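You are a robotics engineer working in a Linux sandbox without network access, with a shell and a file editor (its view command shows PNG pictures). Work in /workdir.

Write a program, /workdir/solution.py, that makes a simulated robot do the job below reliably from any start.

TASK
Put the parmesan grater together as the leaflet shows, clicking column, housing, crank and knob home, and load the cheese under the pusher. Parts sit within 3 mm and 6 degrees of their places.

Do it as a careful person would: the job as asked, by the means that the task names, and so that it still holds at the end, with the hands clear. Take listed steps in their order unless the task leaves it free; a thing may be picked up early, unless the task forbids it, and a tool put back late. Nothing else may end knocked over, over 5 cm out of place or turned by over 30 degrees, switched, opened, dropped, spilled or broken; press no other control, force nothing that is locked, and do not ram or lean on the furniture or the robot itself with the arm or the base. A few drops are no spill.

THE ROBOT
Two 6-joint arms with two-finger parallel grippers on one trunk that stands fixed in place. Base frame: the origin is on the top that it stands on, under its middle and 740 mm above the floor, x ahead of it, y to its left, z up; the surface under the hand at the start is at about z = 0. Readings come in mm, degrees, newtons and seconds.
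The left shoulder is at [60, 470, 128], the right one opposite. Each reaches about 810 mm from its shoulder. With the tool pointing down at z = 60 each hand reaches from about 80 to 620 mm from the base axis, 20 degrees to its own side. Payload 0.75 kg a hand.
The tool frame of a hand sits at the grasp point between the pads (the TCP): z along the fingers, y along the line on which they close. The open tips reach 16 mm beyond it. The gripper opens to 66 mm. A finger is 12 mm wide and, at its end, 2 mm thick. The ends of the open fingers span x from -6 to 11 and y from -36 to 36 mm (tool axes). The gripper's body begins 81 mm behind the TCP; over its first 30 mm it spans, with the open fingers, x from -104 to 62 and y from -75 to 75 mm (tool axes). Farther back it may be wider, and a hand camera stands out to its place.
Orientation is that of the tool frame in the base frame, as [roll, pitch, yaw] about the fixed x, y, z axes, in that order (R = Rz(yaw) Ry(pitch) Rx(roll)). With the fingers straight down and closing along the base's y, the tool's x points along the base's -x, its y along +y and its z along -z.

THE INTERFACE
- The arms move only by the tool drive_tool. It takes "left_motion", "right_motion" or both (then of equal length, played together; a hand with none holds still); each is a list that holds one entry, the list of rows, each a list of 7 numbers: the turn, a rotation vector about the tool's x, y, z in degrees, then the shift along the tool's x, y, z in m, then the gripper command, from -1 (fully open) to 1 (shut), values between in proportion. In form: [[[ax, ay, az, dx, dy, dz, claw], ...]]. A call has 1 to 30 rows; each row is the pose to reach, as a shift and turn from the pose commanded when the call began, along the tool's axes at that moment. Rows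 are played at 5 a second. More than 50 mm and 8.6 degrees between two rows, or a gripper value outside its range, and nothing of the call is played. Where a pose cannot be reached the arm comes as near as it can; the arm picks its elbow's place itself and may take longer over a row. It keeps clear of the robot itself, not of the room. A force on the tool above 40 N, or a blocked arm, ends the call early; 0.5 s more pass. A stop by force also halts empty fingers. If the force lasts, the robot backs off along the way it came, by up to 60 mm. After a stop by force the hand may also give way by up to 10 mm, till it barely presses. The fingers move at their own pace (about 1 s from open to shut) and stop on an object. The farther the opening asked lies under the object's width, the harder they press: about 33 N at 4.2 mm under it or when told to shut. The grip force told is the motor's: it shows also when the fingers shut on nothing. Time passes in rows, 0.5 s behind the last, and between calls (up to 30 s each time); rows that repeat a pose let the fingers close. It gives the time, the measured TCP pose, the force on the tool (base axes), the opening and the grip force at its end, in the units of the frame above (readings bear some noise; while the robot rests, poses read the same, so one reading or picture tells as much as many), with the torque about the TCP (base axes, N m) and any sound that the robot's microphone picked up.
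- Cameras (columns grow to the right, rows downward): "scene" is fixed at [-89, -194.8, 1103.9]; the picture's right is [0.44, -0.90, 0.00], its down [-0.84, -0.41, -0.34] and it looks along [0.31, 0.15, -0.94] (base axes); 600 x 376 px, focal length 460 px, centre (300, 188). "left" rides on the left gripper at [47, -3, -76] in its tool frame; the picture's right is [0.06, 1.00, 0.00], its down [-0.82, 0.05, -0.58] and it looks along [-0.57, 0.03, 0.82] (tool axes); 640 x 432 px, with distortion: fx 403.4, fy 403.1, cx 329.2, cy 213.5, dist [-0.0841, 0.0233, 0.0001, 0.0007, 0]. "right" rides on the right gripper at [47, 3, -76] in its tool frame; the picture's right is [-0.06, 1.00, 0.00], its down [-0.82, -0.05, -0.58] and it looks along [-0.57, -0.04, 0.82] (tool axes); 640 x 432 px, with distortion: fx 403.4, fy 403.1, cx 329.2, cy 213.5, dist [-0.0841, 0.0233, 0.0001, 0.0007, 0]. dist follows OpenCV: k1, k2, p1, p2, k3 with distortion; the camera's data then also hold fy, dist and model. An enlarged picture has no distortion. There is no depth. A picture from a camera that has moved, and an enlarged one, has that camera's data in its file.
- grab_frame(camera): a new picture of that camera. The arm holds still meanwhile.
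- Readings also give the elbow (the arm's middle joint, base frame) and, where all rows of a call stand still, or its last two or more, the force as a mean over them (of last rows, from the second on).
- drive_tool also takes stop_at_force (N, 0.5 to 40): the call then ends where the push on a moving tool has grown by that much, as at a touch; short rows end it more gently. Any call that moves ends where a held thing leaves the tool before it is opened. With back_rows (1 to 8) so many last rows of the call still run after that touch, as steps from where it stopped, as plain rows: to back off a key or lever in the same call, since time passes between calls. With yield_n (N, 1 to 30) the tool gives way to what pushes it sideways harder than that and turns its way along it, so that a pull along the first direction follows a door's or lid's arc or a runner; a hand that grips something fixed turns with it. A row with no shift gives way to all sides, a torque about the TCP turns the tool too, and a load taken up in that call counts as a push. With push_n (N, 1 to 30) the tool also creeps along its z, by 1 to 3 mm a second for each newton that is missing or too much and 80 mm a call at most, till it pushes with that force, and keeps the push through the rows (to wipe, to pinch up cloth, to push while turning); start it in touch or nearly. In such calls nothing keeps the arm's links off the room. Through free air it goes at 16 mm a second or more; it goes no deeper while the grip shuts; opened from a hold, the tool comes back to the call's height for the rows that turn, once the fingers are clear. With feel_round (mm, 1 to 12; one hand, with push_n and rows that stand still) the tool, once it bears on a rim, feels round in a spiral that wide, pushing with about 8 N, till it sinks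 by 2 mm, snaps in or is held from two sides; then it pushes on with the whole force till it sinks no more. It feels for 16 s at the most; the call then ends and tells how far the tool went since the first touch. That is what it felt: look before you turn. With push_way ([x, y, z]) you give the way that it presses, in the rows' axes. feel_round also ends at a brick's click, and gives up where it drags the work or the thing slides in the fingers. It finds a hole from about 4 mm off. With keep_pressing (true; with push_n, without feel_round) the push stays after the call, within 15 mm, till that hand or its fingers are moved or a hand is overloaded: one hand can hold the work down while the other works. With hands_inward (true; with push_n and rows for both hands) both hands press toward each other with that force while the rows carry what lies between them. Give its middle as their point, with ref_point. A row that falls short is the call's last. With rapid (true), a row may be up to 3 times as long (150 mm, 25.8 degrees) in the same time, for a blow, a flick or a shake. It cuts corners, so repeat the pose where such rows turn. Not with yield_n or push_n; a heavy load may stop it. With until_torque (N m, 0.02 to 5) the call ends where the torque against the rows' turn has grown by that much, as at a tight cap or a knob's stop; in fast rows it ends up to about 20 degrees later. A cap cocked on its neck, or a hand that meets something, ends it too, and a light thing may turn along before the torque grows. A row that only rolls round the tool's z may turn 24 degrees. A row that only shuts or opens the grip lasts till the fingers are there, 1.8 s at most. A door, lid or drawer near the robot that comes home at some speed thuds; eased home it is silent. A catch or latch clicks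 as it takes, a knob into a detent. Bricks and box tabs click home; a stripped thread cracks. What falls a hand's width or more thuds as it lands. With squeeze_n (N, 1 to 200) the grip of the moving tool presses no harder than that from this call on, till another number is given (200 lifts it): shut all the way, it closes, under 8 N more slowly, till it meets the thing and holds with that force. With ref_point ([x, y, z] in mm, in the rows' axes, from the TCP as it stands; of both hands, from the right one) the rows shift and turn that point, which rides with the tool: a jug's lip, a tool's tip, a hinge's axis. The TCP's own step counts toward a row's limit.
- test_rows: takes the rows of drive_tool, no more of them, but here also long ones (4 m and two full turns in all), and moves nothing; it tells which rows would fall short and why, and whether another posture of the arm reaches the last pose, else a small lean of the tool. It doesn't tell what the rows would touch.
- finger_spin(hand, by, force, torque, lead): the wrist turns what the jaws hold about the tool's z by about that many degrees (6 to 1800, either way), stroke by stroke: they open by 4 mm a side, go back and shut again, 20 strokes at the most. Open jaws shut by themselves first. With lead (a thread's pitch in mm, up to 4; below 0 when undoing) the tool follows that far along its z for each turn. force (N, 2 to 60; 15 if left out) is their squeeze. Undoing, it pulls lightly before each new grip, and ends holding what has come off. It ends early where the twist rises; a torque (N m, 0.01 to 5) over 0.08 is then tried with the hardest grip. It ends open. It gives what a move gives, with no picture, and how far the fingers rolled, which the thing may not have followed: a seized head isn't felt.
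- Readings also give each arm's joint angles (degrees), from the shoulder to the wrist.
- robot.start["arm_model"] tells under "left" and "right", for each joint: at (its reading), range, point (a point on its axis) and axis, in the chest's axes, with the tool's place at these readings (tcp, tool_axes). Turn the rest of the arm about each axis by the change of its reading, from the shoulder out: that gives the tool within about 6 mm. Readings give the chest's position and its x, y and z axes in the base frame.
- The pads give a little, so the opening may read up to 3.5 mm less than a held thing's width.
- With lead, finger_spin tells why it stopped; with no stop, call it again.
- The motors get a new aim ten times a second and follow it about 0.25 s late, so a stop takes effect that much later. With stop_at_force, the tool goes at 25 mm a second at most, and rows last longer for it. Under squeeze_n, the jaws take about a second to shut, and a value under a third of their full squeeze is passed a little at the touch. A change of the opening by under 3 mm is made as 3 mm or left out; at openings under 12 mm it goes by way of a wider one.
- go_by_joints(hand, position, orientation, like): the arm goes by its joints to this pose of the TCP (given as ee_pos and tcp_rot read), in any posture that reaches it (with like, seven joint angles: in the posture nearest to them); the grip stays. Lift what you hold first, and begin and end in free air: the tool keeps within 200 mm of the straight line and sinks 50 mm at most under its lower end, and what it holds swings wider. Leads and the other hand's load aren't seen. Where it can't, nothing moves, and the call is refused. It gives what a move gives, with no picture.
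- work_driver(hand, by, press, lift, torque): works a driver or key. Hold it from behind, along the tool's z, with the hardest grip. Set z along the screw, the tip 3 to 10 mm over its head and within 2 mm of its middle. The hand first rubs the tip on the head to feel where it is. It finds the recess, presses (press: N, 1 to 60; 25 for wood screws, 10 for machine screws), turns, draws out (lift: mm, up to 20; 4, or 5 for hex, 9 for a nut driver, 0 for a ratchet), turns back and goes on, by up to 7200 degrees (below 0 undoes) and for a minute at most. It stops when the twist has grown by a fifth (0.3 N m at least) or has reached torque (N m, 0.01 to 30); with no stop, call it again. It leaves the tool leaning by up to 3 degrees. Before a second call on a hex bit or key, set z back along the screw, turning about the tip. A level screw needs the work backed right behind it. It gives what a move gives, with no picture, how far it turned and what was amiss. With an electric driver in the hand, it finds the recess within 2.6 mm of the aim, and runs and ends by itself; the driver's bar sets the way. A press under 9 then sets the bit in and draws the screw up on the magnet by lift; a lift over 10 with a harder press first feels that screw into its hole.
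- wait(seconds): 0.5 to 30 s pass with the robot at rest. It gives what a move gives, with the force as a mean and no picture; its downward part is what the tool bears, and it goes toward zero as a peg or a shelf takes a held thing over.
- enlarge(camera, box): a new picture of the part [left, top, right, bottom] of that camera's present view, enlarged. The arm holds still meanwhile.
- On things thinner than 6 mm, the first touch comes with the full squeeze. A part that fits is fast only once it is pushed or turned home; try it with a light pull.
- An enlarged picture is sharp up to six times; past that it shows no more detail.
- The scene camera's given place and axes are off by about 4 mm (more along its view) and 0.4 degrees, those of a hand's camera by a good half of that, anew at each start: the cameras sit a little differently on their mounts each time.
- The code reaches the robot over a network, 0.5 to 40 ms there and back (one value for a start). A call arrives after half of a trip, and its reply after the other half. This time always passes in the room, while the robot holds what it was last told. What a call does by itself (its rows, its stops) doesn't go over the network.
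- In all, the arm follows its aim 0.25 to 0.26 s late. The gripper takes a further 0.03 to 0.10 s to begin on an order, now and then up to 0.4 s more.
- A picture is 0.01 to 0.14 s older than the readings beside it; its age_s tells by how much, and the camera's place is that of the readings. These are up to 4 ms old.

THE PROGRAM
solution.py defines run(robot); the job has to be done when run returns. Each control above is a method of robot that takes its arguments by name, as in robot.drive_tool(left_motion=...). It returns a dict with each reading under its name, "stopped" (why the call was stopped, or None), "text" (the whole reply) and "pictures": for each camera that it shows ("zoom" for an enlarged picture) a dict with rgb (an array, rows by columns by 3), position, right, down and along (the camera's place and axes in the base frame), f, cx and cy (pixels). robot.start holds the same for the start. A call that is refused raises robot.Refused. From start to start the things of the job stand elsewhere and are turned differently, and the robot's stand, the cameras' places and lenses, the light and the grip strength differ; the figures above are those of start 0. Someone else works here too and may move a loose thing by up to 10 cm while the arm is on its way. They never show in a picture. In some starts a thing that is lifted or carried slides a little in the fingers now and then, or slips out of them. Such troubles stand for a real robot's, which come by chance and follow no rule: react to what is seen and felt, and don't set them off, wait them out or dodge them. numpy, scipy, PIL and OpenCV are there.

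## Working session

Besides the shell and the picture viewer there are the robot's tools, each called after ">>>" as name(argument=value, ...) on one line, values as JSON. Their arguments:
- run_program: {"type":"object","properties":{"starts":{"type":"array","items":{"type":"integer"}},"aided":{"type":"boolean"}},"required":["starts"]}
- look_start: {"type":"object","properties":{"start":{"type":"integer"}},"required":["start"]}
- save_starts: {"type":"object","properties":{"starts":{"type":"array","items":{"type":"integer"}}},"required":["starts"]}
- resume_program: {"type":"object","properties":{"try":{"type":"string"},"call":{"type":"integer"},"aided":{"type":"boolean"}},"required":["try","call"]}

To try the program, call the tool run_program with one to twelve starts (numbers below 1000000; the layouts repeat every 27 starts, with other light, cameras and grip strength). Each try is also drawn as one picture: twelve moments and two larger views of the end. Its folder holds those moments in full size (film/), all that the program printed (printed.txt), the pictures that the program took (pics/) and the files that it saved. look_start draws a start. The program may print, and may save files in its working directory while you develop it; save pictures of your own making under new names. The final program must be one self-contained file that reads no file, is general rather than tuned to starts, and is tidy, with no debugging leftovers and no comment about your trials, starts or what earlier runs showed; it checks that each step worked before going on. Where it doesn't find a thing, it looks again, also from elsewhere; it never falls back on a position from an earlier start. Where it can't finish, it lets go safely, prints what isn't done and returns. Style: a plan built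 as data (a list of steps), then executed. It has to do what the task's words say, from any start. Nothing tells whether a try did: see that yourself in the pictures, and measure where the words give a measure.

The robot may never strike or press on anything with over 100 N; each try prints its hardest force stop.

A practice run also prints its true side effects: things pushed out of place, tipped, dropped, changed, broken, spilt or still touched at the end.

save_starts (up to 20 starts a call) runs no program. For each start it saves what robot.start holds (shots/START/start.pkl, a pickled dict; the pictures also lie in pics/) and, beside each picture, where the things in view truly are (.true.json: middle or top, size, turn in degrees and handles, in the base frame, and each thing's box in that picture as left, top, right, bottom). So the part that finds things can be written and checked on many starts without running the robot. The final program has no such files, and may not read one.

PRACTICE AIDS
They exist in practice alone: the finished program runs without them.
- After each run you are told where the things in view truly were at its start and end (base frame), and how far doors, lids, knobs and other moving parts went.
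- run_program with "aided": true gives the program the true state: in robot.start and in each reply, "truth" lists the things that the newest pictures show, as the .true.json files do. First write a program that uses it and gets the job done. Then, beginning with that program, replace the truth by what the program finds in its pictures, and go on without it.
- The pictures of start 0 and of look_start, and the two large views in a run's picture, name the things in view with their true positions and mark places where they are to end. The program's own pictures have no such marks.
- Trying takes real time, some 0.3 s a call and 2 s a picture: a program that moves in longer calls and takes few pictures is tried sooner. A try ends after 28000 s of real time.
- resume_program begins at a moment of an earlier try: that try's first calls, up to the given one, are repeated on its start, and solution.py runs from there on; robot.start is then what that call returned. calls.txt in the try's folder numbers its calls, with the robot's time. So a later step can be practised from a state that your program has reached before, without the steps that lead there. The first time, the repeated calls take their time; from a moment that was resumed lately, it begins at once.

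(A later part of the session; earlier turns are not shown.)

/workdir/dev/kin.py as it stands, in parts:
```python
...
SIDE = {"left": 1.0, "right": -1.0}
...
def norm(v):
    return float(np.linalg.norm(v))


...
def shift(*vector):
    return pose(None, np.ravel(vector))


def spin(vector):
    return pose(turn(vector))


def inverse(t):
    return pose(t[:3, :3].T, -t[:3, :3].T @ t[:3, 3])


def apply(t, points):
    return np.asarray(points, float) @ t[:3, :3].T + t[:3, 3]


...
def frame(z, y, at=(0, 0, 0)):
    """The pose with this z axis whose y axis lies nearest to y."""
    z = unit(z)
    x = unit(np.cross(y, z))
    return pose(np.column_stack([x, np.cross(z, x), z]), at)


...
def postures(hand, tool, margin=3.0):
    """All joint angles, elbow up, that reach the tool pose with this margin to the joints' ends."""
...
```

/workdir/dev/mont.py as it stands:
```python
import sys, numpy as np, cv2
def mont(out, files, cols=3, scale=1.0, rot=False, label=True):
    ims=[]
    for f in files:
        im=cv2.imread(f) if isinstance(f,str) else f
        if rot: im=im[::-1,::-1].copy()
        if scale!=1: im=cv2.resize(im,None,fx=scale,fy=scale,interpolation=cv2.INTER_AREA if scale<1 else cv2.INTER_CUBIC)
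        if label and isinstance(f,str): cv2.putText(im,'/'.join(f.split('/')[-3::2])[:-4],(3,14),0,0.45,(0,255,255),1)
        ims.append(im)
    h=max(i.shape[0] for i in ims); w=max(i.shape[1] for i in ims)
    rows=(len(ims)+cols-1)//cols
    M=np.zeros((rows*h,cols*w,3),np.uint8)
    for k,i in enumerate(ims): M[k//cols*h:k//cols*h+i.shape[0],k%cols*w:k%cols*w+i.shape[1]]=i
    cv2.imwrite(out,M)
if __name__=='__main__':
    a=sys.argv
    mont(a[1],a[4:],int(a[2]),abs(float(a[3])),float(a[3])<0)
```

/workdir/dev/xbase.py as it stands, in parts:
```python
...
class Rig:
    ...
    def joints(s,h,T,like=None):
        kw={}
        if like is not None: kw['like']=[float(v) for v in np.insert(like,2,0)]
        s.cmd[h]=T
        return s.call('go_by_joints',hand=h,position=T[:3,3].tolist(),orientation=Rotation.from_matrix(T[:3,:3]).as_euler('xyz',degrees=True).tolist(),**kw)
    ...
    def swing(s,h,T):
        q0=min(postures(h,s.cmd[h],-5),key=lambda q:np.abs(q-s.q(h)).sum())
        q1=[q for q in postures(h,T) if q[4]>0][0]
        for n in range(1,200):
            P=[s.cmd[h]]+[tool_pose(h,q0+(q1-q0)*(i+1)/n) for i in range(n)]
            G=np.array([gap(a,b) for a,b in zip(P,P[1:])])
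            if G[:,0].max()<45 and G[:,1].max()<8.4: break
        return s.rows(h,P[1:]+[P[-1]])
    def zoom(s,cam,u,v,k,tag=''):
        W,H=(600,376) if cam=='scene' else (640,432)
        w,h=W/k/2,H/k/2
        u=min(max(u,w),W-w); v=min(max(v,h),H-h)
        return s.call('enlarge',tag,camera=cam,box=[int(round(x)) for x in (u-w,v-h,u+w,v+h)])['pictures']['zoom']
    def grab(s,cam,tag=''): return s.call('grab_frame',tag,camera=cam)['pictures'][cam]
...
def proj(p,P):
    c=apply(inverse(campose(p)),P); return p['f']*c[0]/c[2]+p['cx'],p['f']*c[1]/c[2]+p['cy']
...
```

>>> run_program(starts=[0], aided=true)

```text
start 0: the program crashed; ended at 3 s after 2 calls; force stops 0; side effects: none; picture: runs/004_start0/film.png
truly, at the start (base frame, mm): grater base middle [341.0, -35.0, 19.0], turned -86.0 degrees; cheese bowl middle [371.0, 247.0, 35.0], turned -81.0 degrees; grating drum middle [206.0, 243.0, 46.0], turned -64.0 degrees; grater hopper middle [455.0, -412.0, 24.0], turned 76.0 degrees; parmesan chunk middle [345.0, 341.0, 28.0], turned -147.0 degrees; cheese pusher middle [299.0, -361.0, 45.0], turned -85.0 degrees; grater column middle [228.0, -266.0, 53.0], turned -172.0 degrees; grater housing middle [349.0, -221.0, 71.0], turned 58.0 degrees; grater crank middle [225.0, -393.0, 26.0], turned 135.0 degrees; grater knob middle [344.0, -317.0, 29.0], turned 9.0 degrees; small parts board middle [296.0, 261.0, 13.0], turned -81.0 degrees; wide parts board middle [336.0, -295.0, 12.0], turned -86.0 degrees; leaflet middle [606.0, -32.0, 133.0], turned -90.0 degrees; roasting pan middle [550.0, 375.0, 12.0], turned -90.0 degrees
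truly, at the end (base frame, mm): grater base middle [341.0, -35.0, 19.0], turned -86.0 degrees; cheese bowl middle [371.0, 247.0, 35.0], turned -81.0 degrees; grating drum middle [206.0, 243.0, 46.0], turned -64.0 degrees; grater hopper middle [455.0, -412.0, 24.0], turned 76.0 degrees; parmesan chunk middle [345.0, 341.0, 28.0], turned -147.0 degrees; cheese pusher middle [299.0, -361.0, 45.0], turned -85.0 degrees; grater column middle [228.0, -266.0, 53.0], turned -172.0 degrees; grater housing middle [349.0, -221.0, 71.0], turned 58.0 degrees; grater crank middle [225.0, -393.0, 26.0], turned 135.0 degrees; grater knob middle [344.0, -317.0, 29.0], turned 9.0 degrees; orange t-shirt middle [282.0, 536.0, 32.0], its own corners (two of the hem, then the upper outer ends) [[361.0, 540.0, 1.0], [289.0, 532.0, 1.0], [233.0, 634.0, 1.0], [337.0, 459.0, 1.0]], the middle of its top edge [198.0, 559.0, 5.0], 20% lying open; wide parts board middle [336.0, -295.0, 12.0], turned -86.0 degrees; small parts board middle [296.0, 261.0, 13.0], turned -81.0 degrees; roasting pan middle [550.0, 375.0, 12.0], turned -90.0 degrees; leaflet middle [606.0, -32.0, 133.0], turned -90.0 degrees
{'left': array([[ 5.99188301e-02, -8.15912132e-01, -5.75062715e-01,
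         4.72507571e+01],
       [ 9.98203125e-01,  4.92675407e-02,  3.41061571e-02,
        -3.49848349e+00],
       [ 5.04298387e-04, -5.76073000e-01,  8.17398094e-01,
        -7.62289090e+01],
       [ 0.00000000e+00,  0.00000000e+00,  0.00000000e+00,
         1.00000000e+00]]), 'right': array([[-6.03382453e-02, -8.15369085e-01, -5.75788635e-01,
         4.71289824e+01],
       [ 9.98177921e-01, -4.90767729e-02, -3.51042373e-02,
         2.73929974e+00],
       [ 3.65061772e-04, -5.76857631e-01,  8.16844624e-01,
        -7.53016285e+01],
       [ 0.00000000e+00,  0.00000000e+00,  0.00000000e+00,
         1.00000000e+00]])}
Traceback (most recent call last):
  File "solution.py", line 206, in run
    try: main(R)
         ~~~~^^^
  File "solution.py", line 214, in main
    R.swing('right',T)
    ~~~~~~~^^^^^^^^^^^
  File "solution.py", line 188, in swing
    q1=[q for q in postures(h,T) if q[4]>0][0]
       ~~~~~~~~~~~~~~~~~~~~~~~~~~~~~~~~~~~~^^^
IndexError: list index out of range
```

```bash
cd /workdir && cat > dev/x1.py <<'E'
def viewpose(R,h,P,az,el,dist,row=150):
    d=-np.array([math.cos(math.radians(az))*math.cos(math.radians(el)),math.sin(math.radians(az))*math.cos(math.radians(el)),math.sin(math.radians(el))])
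    best=None
    for roll in range(0,360,10):
        C=frame(d,[0.01,0,1],np.array(P)-d*dist)@spin([0,0,roll])@spin([math.degrees(math.atan((row-213)/403)),0,0])
        T=C@inverse(R.mount[h])
        pts=apply(T,[[0,36,16],[0,-36,16]]+[[x,y,z] for x in(-104,62) for y in(-75,75) for z in(-81,-150)])
        if pts[:,2].min()<145 or np.any((pts[:,0]>470)&(pts[:,2]<(pts[:,0]-470)*1.4)): continue
        for q in postures(h,T,8):
            if q[4]>15:
                c=abs(q[3])+0.3*abs(q[5])
                if best is None or c<best[0]: best=(c,T)
    return best and best[1]
def main(R):
    DOWN=frame(-Z,Y)
    R.joints('left',shift(330,500,280)@DOWN)
    T=shift(370,-100,280)@spin([0,-22,0])@spin([8,0,0])@DOWN
    R.joints('right',shift(300,-200,280)@DOWN)
    R.swing('right',T)
    p=R.grab('right')
    for v in (72,216,360):
        for u in (107,320,533): R.zoom('right',u,v,2.8,'leaf')
    R.swing('right',shift(0,-90,0)@T)
    for v in (72,216,360):
        for u in (320,): R.zoom('right',u,v,2.5,'leaf')
    for h,names in (('right',['grater base','grater housing','grater column','grater crank','grater knob','grater hopper','cheese pusher']),('left',['cheese bowl','grating drum','parmesan chunk'])):
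        for n in names:
            t=R.truth[n]
            for az,el in ((0,89),(0,50),(72,50),(144,50),(216,50),(288,50)):
                for dist in (230,270,320):
                    T=viewpose(R,h,t['centre'],az,el,dist)
                    if T is not None: break
                if T is None: print('no',n,az); continue
                R.swing(h,T)
                p=R.grab(h,n)
                u,v=proj(p,t['centre'])
                R.zoom(h,u,v,max(1.2,432/(403*(norm(t['size'])+40)/dist)),n)
        R.swing(h,shift(330,500*SIDE[h],280)@DOWN)
E
cat dev/kin.py dev/xbase.py dev/x1.py > solution.py; python3 -c "
from solution import *
T=shift(370,-100,280)@spin([0,-22,0])@spin([8,0,0])@frame(-Z,Y)
print(postures('right',T),postures('right',shift(0,-90,0)@T))"
```

```text
[array([ 55.42057129,  11.99212421,  67.56650961, -13.24702173,
        81.17925017,  53.67222402]), array([  55.42057129,   11.99212421,   67.56650961,  166.75297827,
        -81.17925017, -126.32777598])] [array([ 46.91408182,  -2.35685503,  85.99285248, -10.46736715,
        75.45841214,  46.11765332]), array([  46.91408182,   -2.35685503,   85.99285248,  169.53263285,
        -75.45841214, -133.88234668])]
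```

>>> run_program(starts=[0], aided=true)

```text
start 0: the program ran to its end; ended at 197 s after 194 calls; force stops 0; side effects: none; picture: runs/005_start0/film.png
truly, at the start (base frame, mm): grater base middle [341.0, -35.0, 19.0], turned -86.0 degrees; cheese bowl middle [371.0, 247.0, 35.0], turned -81.0 degrees; grating drum middle [206.0, 243.0, 46.0], turned -64.0 degrees; grater hopper middle [455.0, -412.0, 24.0], turned 76.0 degrees; parmesan chunk middle [345.0, 341.0, 28.0], turned -147.0 degrees; cheese pusher middle [299.0, -361.0, 45.0], turned -85.0 degrees; grater column middle [228.0, -266.0, 53.0], turned -172.0 degrees; grater housing middle [349.0, -221.0, 71.0], turned 58.0 degrees; grater crank middle [225.0, -393.0, 26.0], turned 135.0 degrees; grater knob middle [344.0, -317.0, 29.0], turned 9.0 degrees; small parts board middle [296.0, 261.0, 13.0], turned -81.0 degrees; wide parts board middle [336.0, -295.0, 12.0], turned -86.0 degrees; leaflet middle [606.0, -32.0, 133.0], turned -90.0 degrees; roasting pan middle [550.0, 375.0, 12.0], turned -90.0 degrees
truly, at the end (base frame, mm): grater base middle [341.0, -35.0, 19.0], turned -86.0 degrees; cheese bowl middle [371.0, 247.0, 35.0], turned -81.0 degrees; grating drum middle [206.0, 243.0, 46.0], turned -64.0 degrees; grater hopper middle [455.0, -412.0, 24.0], turned 76.0 degrees; parmesan chunk middle [345.0, 341.0, 28.0], turned -147.0 degrees; cheese pusher middle [299.0, -361.0, 45.0], turned -85.0 degrees; grater column middle [228.0, -266.0, 53.0], turned -172.0 degrees; grater housing middle [349.0, -221.0, 71.0], turned 58.0 degrees; grater crank middle [225.0, -393.0, 26.0], turned 135.0 degrees; grater knob middle [344.0, -317.0, 29.0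], turned 9.0 degrees; orange t-shirt middle [282.0, 536.0, 32.0], its own corners (two of the hem, then the upper outer ends) [[361.0, 540.0, 1.0], [289.0, 532.0, 1.0], [233.0, 634.0, 1.0], [337.0, 459.0, 1.0]], the middle of its top edge [198.0, 559.0, 5.0], 20% lying open; red napkin middle [297.0, -618.0, 20.0], its own corners [[263.0, -562.0, 1.0], [216.0, -631.0, 3.0], [271.0, -699.0, 16.0], [409.0, -534.0, 24.0]], 24% lying open; wide parts board middle [336.0, -295.0, 12.0], turned -86.0 degrees; small parts board middle [296.0, 261.0, 13.0], turned -81.0 degrees; roasting pan middle [550.0, 375.0, 12.0], turned -90.0 degrees; table caddy middle [547.0, -613.0, 13.0], turned -90.0 degrees
no grater base 0
no grater base 72
no grater hopper 0
```

```bash
cd /workdir; ls runs/005_start0 runs/005_start0/pics | head -40 | tr '\n' ' '; tail -3 runs/005_start0/calls.txt
```

```text
runs/005_start0: calls.txt film film.png log.pkl pics printed.txt solution.py  runs/005_start0/pics: 000_left.json 000_left.png 000_right.json 000_right.png 000_scene.json 000_scene.png 004_right.json 004_right.png 005_zoom.json 005_zoom.png 006_zoom.json 006_zoom.png 007_zoom.json 007_zoom.png 008_zoom.json 008_zoom.png 009_zoom.json 009_zoom.png 010_zoom.json 010_zoom.png 011_zoom.json 011_zoom.png 012_zoom.json 012_zoom.png 013_zoom.json 013_zoom.png 016_zoom.json 016_zoom.png 017_zoom.json 017_zoom.png 192 194.3 s grab_frame
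193 194.4 s enlarge
194 197.3 s drive_tool
```

```bash
cd /workdir && python3 - <<'E'
import pickle,collections,sys
sys.path.insert(0,'dev')
from mont import mont
L=pickle.load(open('runs/005_start0/log.pkl','rb'))
d=collections.defaultdict(list)
for l in L: d[l['name']].append(l['real'])
for k,v in d.items(): print(k,len(v),sum(v),sum(v)/len(v))
f=lambda n:f'runs/005_start0/pics/{n:03d}_zoom.png'
mont('pics/m.png',[f(n) for n in (13,12,11,10,9,8,18,17,16)],3,1,True)
g=collections.defaultdict(list)
for l in L:
    if l['name']=='enlarge': g[l['tag']].append(l['n'])
print(dict(g))
for k,v in g.items(): mont('pics/p_%s.png'%k.split()[-1],[f(n) for n in v],3,1)
E
```

```text
go_by_joints 2 4.060796737670898 2.030398368835449
drive_tool 65 221.48235058784485 3.407420778274536
grab_frame 58 81.67443442344666 1.4081799038525284
enlarge 69 63.19150114059448 0.9158188571100649
{'leaf': [5, 6, 7, 8, 9, 10, 11, 12, 13, 15, 16, 17], 'grater base': [20, 23, 26, 29], 'grater housing': [32, 35, 39, 42, 45, 48], 'grater column': [51, 54, 58, 61, 64, 67], 'grater crank': [70, 73, 77, 80, 83, 86], 'grater knob': [89, 92, 96, 99, 102, 105], 'grater hopper': [108, 111, 114, 117, 120], 'cheese pusher': [123, 126, 129, 132, 135, 138], 'cheese bowl': [142, 145, 148, 151, 154, 157], 'grating drum': [160, 163, 166, 169, 172, 175], 'parmesan chunk': [178, 181, 184, 187, 190, 193]}[ WARN:0@0.239] global loadsave.cpp:275 findDecoder imread_('runs/005_start0/pics/015_zoom.png'): can't open/read file: check file path/integrity
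Traceback (most recent call last):
  File "<stdin>", line 14, in <module>
  File "/workdir/dev/mont.py", line 10, in mont
    h=max(i.shape[0] for i in ims); w=max(i.shape[1] for i in ims)
  File "/workdir/dev/mont.py", line 10, in <genexpr>
    h=max(i.shape[0] for i in ims); w=max(i.shape[1] for i in ims)
          ^^^^^^^
AttributeError: 'NoneType' object has no attribute 'shape'
```

View /workdir/pics/m.png

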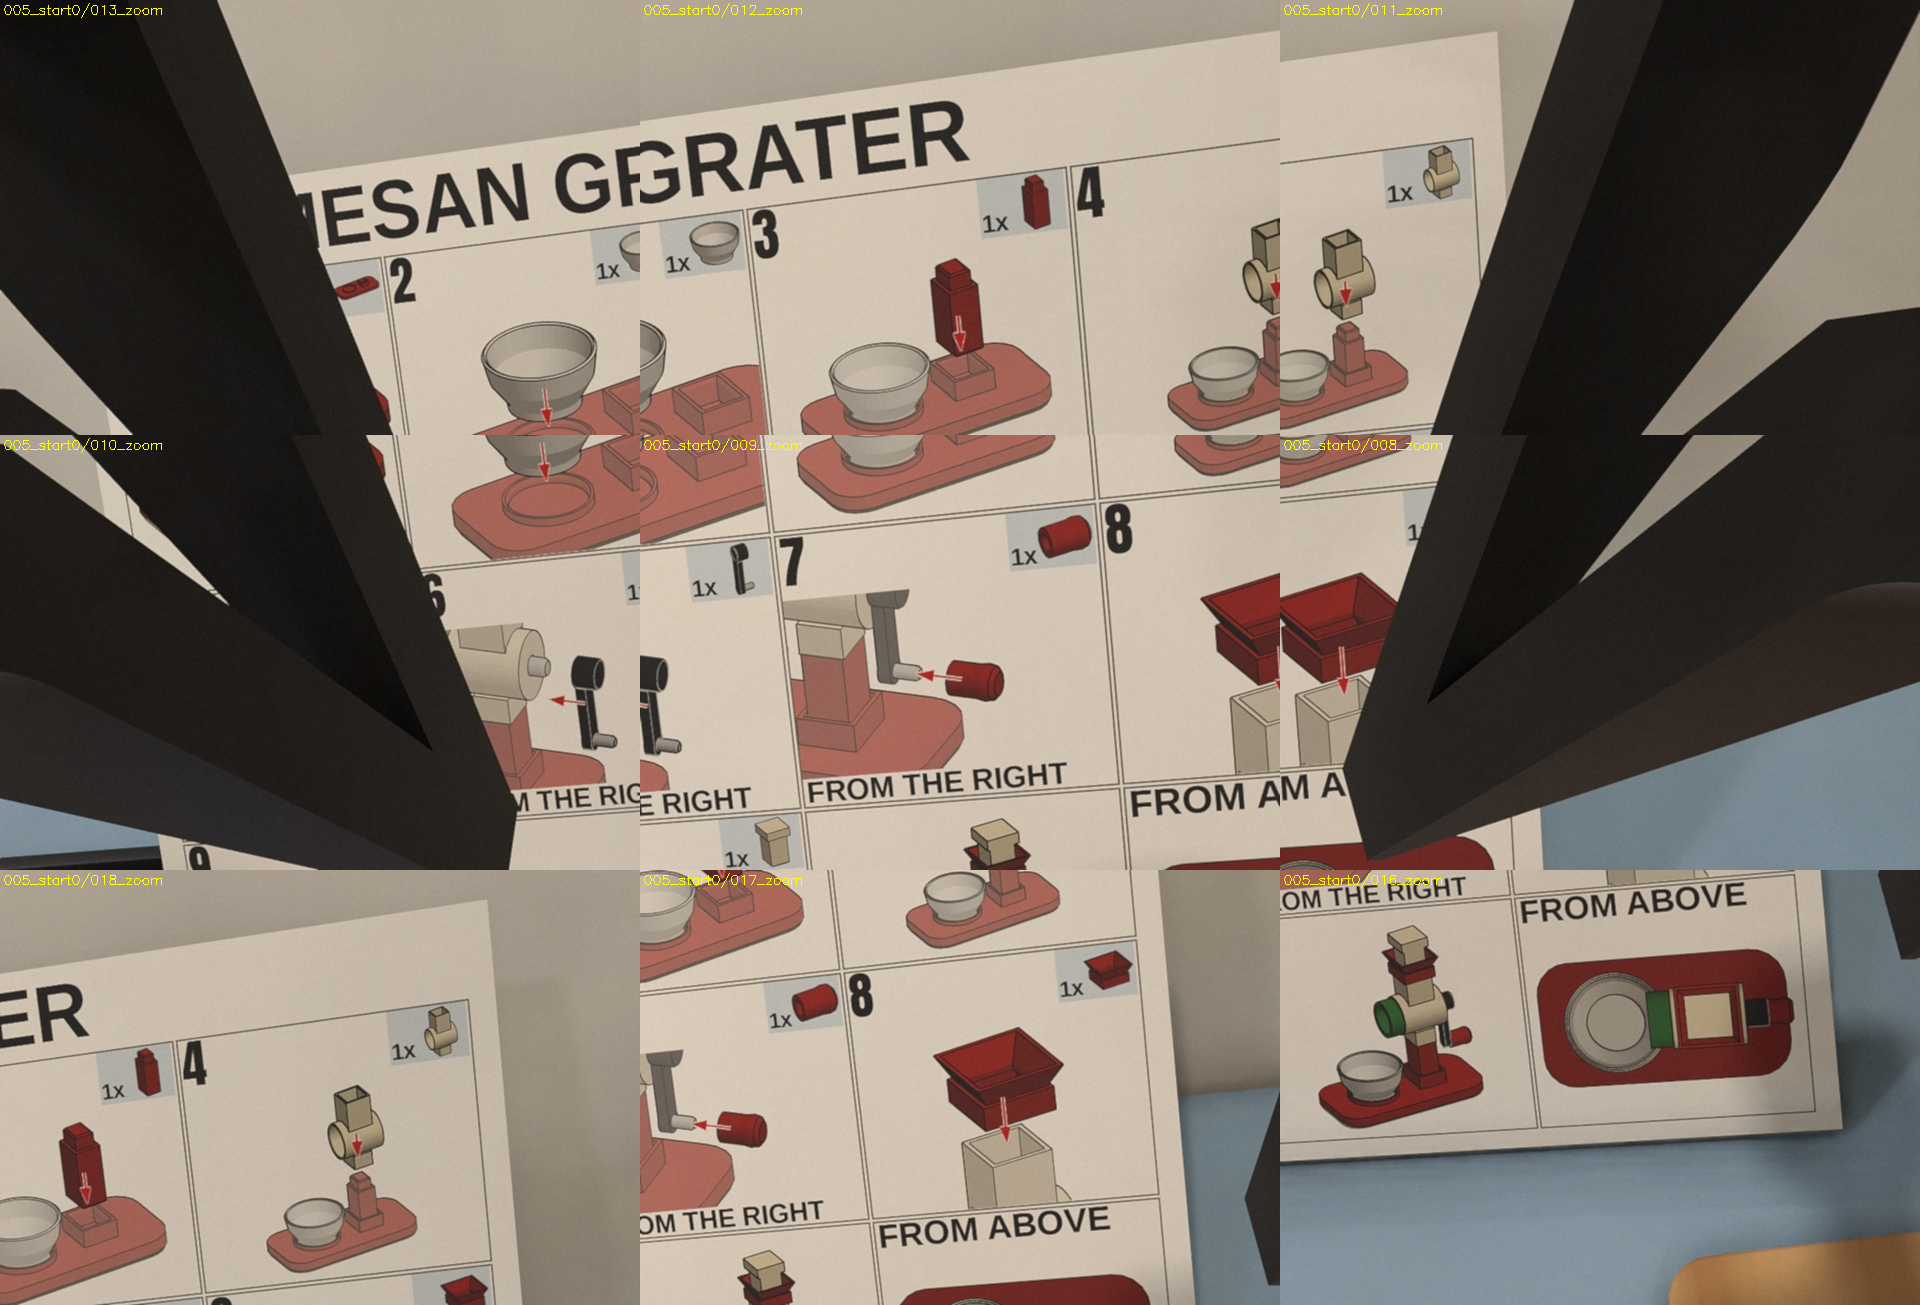

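```bash
cd /workdir && cat > dev/loglib.py <<'E'
import pickle,glob,cv2,os
def load(run):
    run=glob.glob(f'/workdir/runs/{run}*')[0] if not os.path.isdir(str(run)) else run
    L=pickle.load(open(run+'/log.pkl','rb'))
    F=[f for f in sorted(glob.glob(run+'/pics/*.png'),key=lambda f:int(os.path.basename(f).split('_')[0])) if not os.path.basename(f).startswith('000')]
    P=[(l,c,p) for l in L for c,p in l['pics'].items()]
    F=F[len(F)-len(P):]
    for (l,c,p),f in zip(P,F):
        assert f.endswith(c+'.png'),(f,c)
        p['file']=f; l['pic']=p
    return L
def rgb(p):
    p=dict(p); p['rgb']=cv2.imread(p['file'])[:,:,::-1].copy(); return p
E
python3 - <<'E'
import pickle,collections,sys
sys.path.insert(0,'dev')
from mont import mont
from loglib import *
L=load('005')
g=collections.defaultdict(list)
for l in L:
    if l['name']=='enlarge': g[l['tag'].split()[-1]].append(l['pic']['file'])
mont('pics/m.png',g['housing']+g['column']+g['crank']+g['knob'][:2],4,.75)
mont('pics/m2.png',g['base'][:3]+g['hopper'][:4]+g['pusher'][:3]+g['bowl'][:3]+g['drum']+g['chunk'][1:2],4,.75)
E
```

```text
(no output)
```

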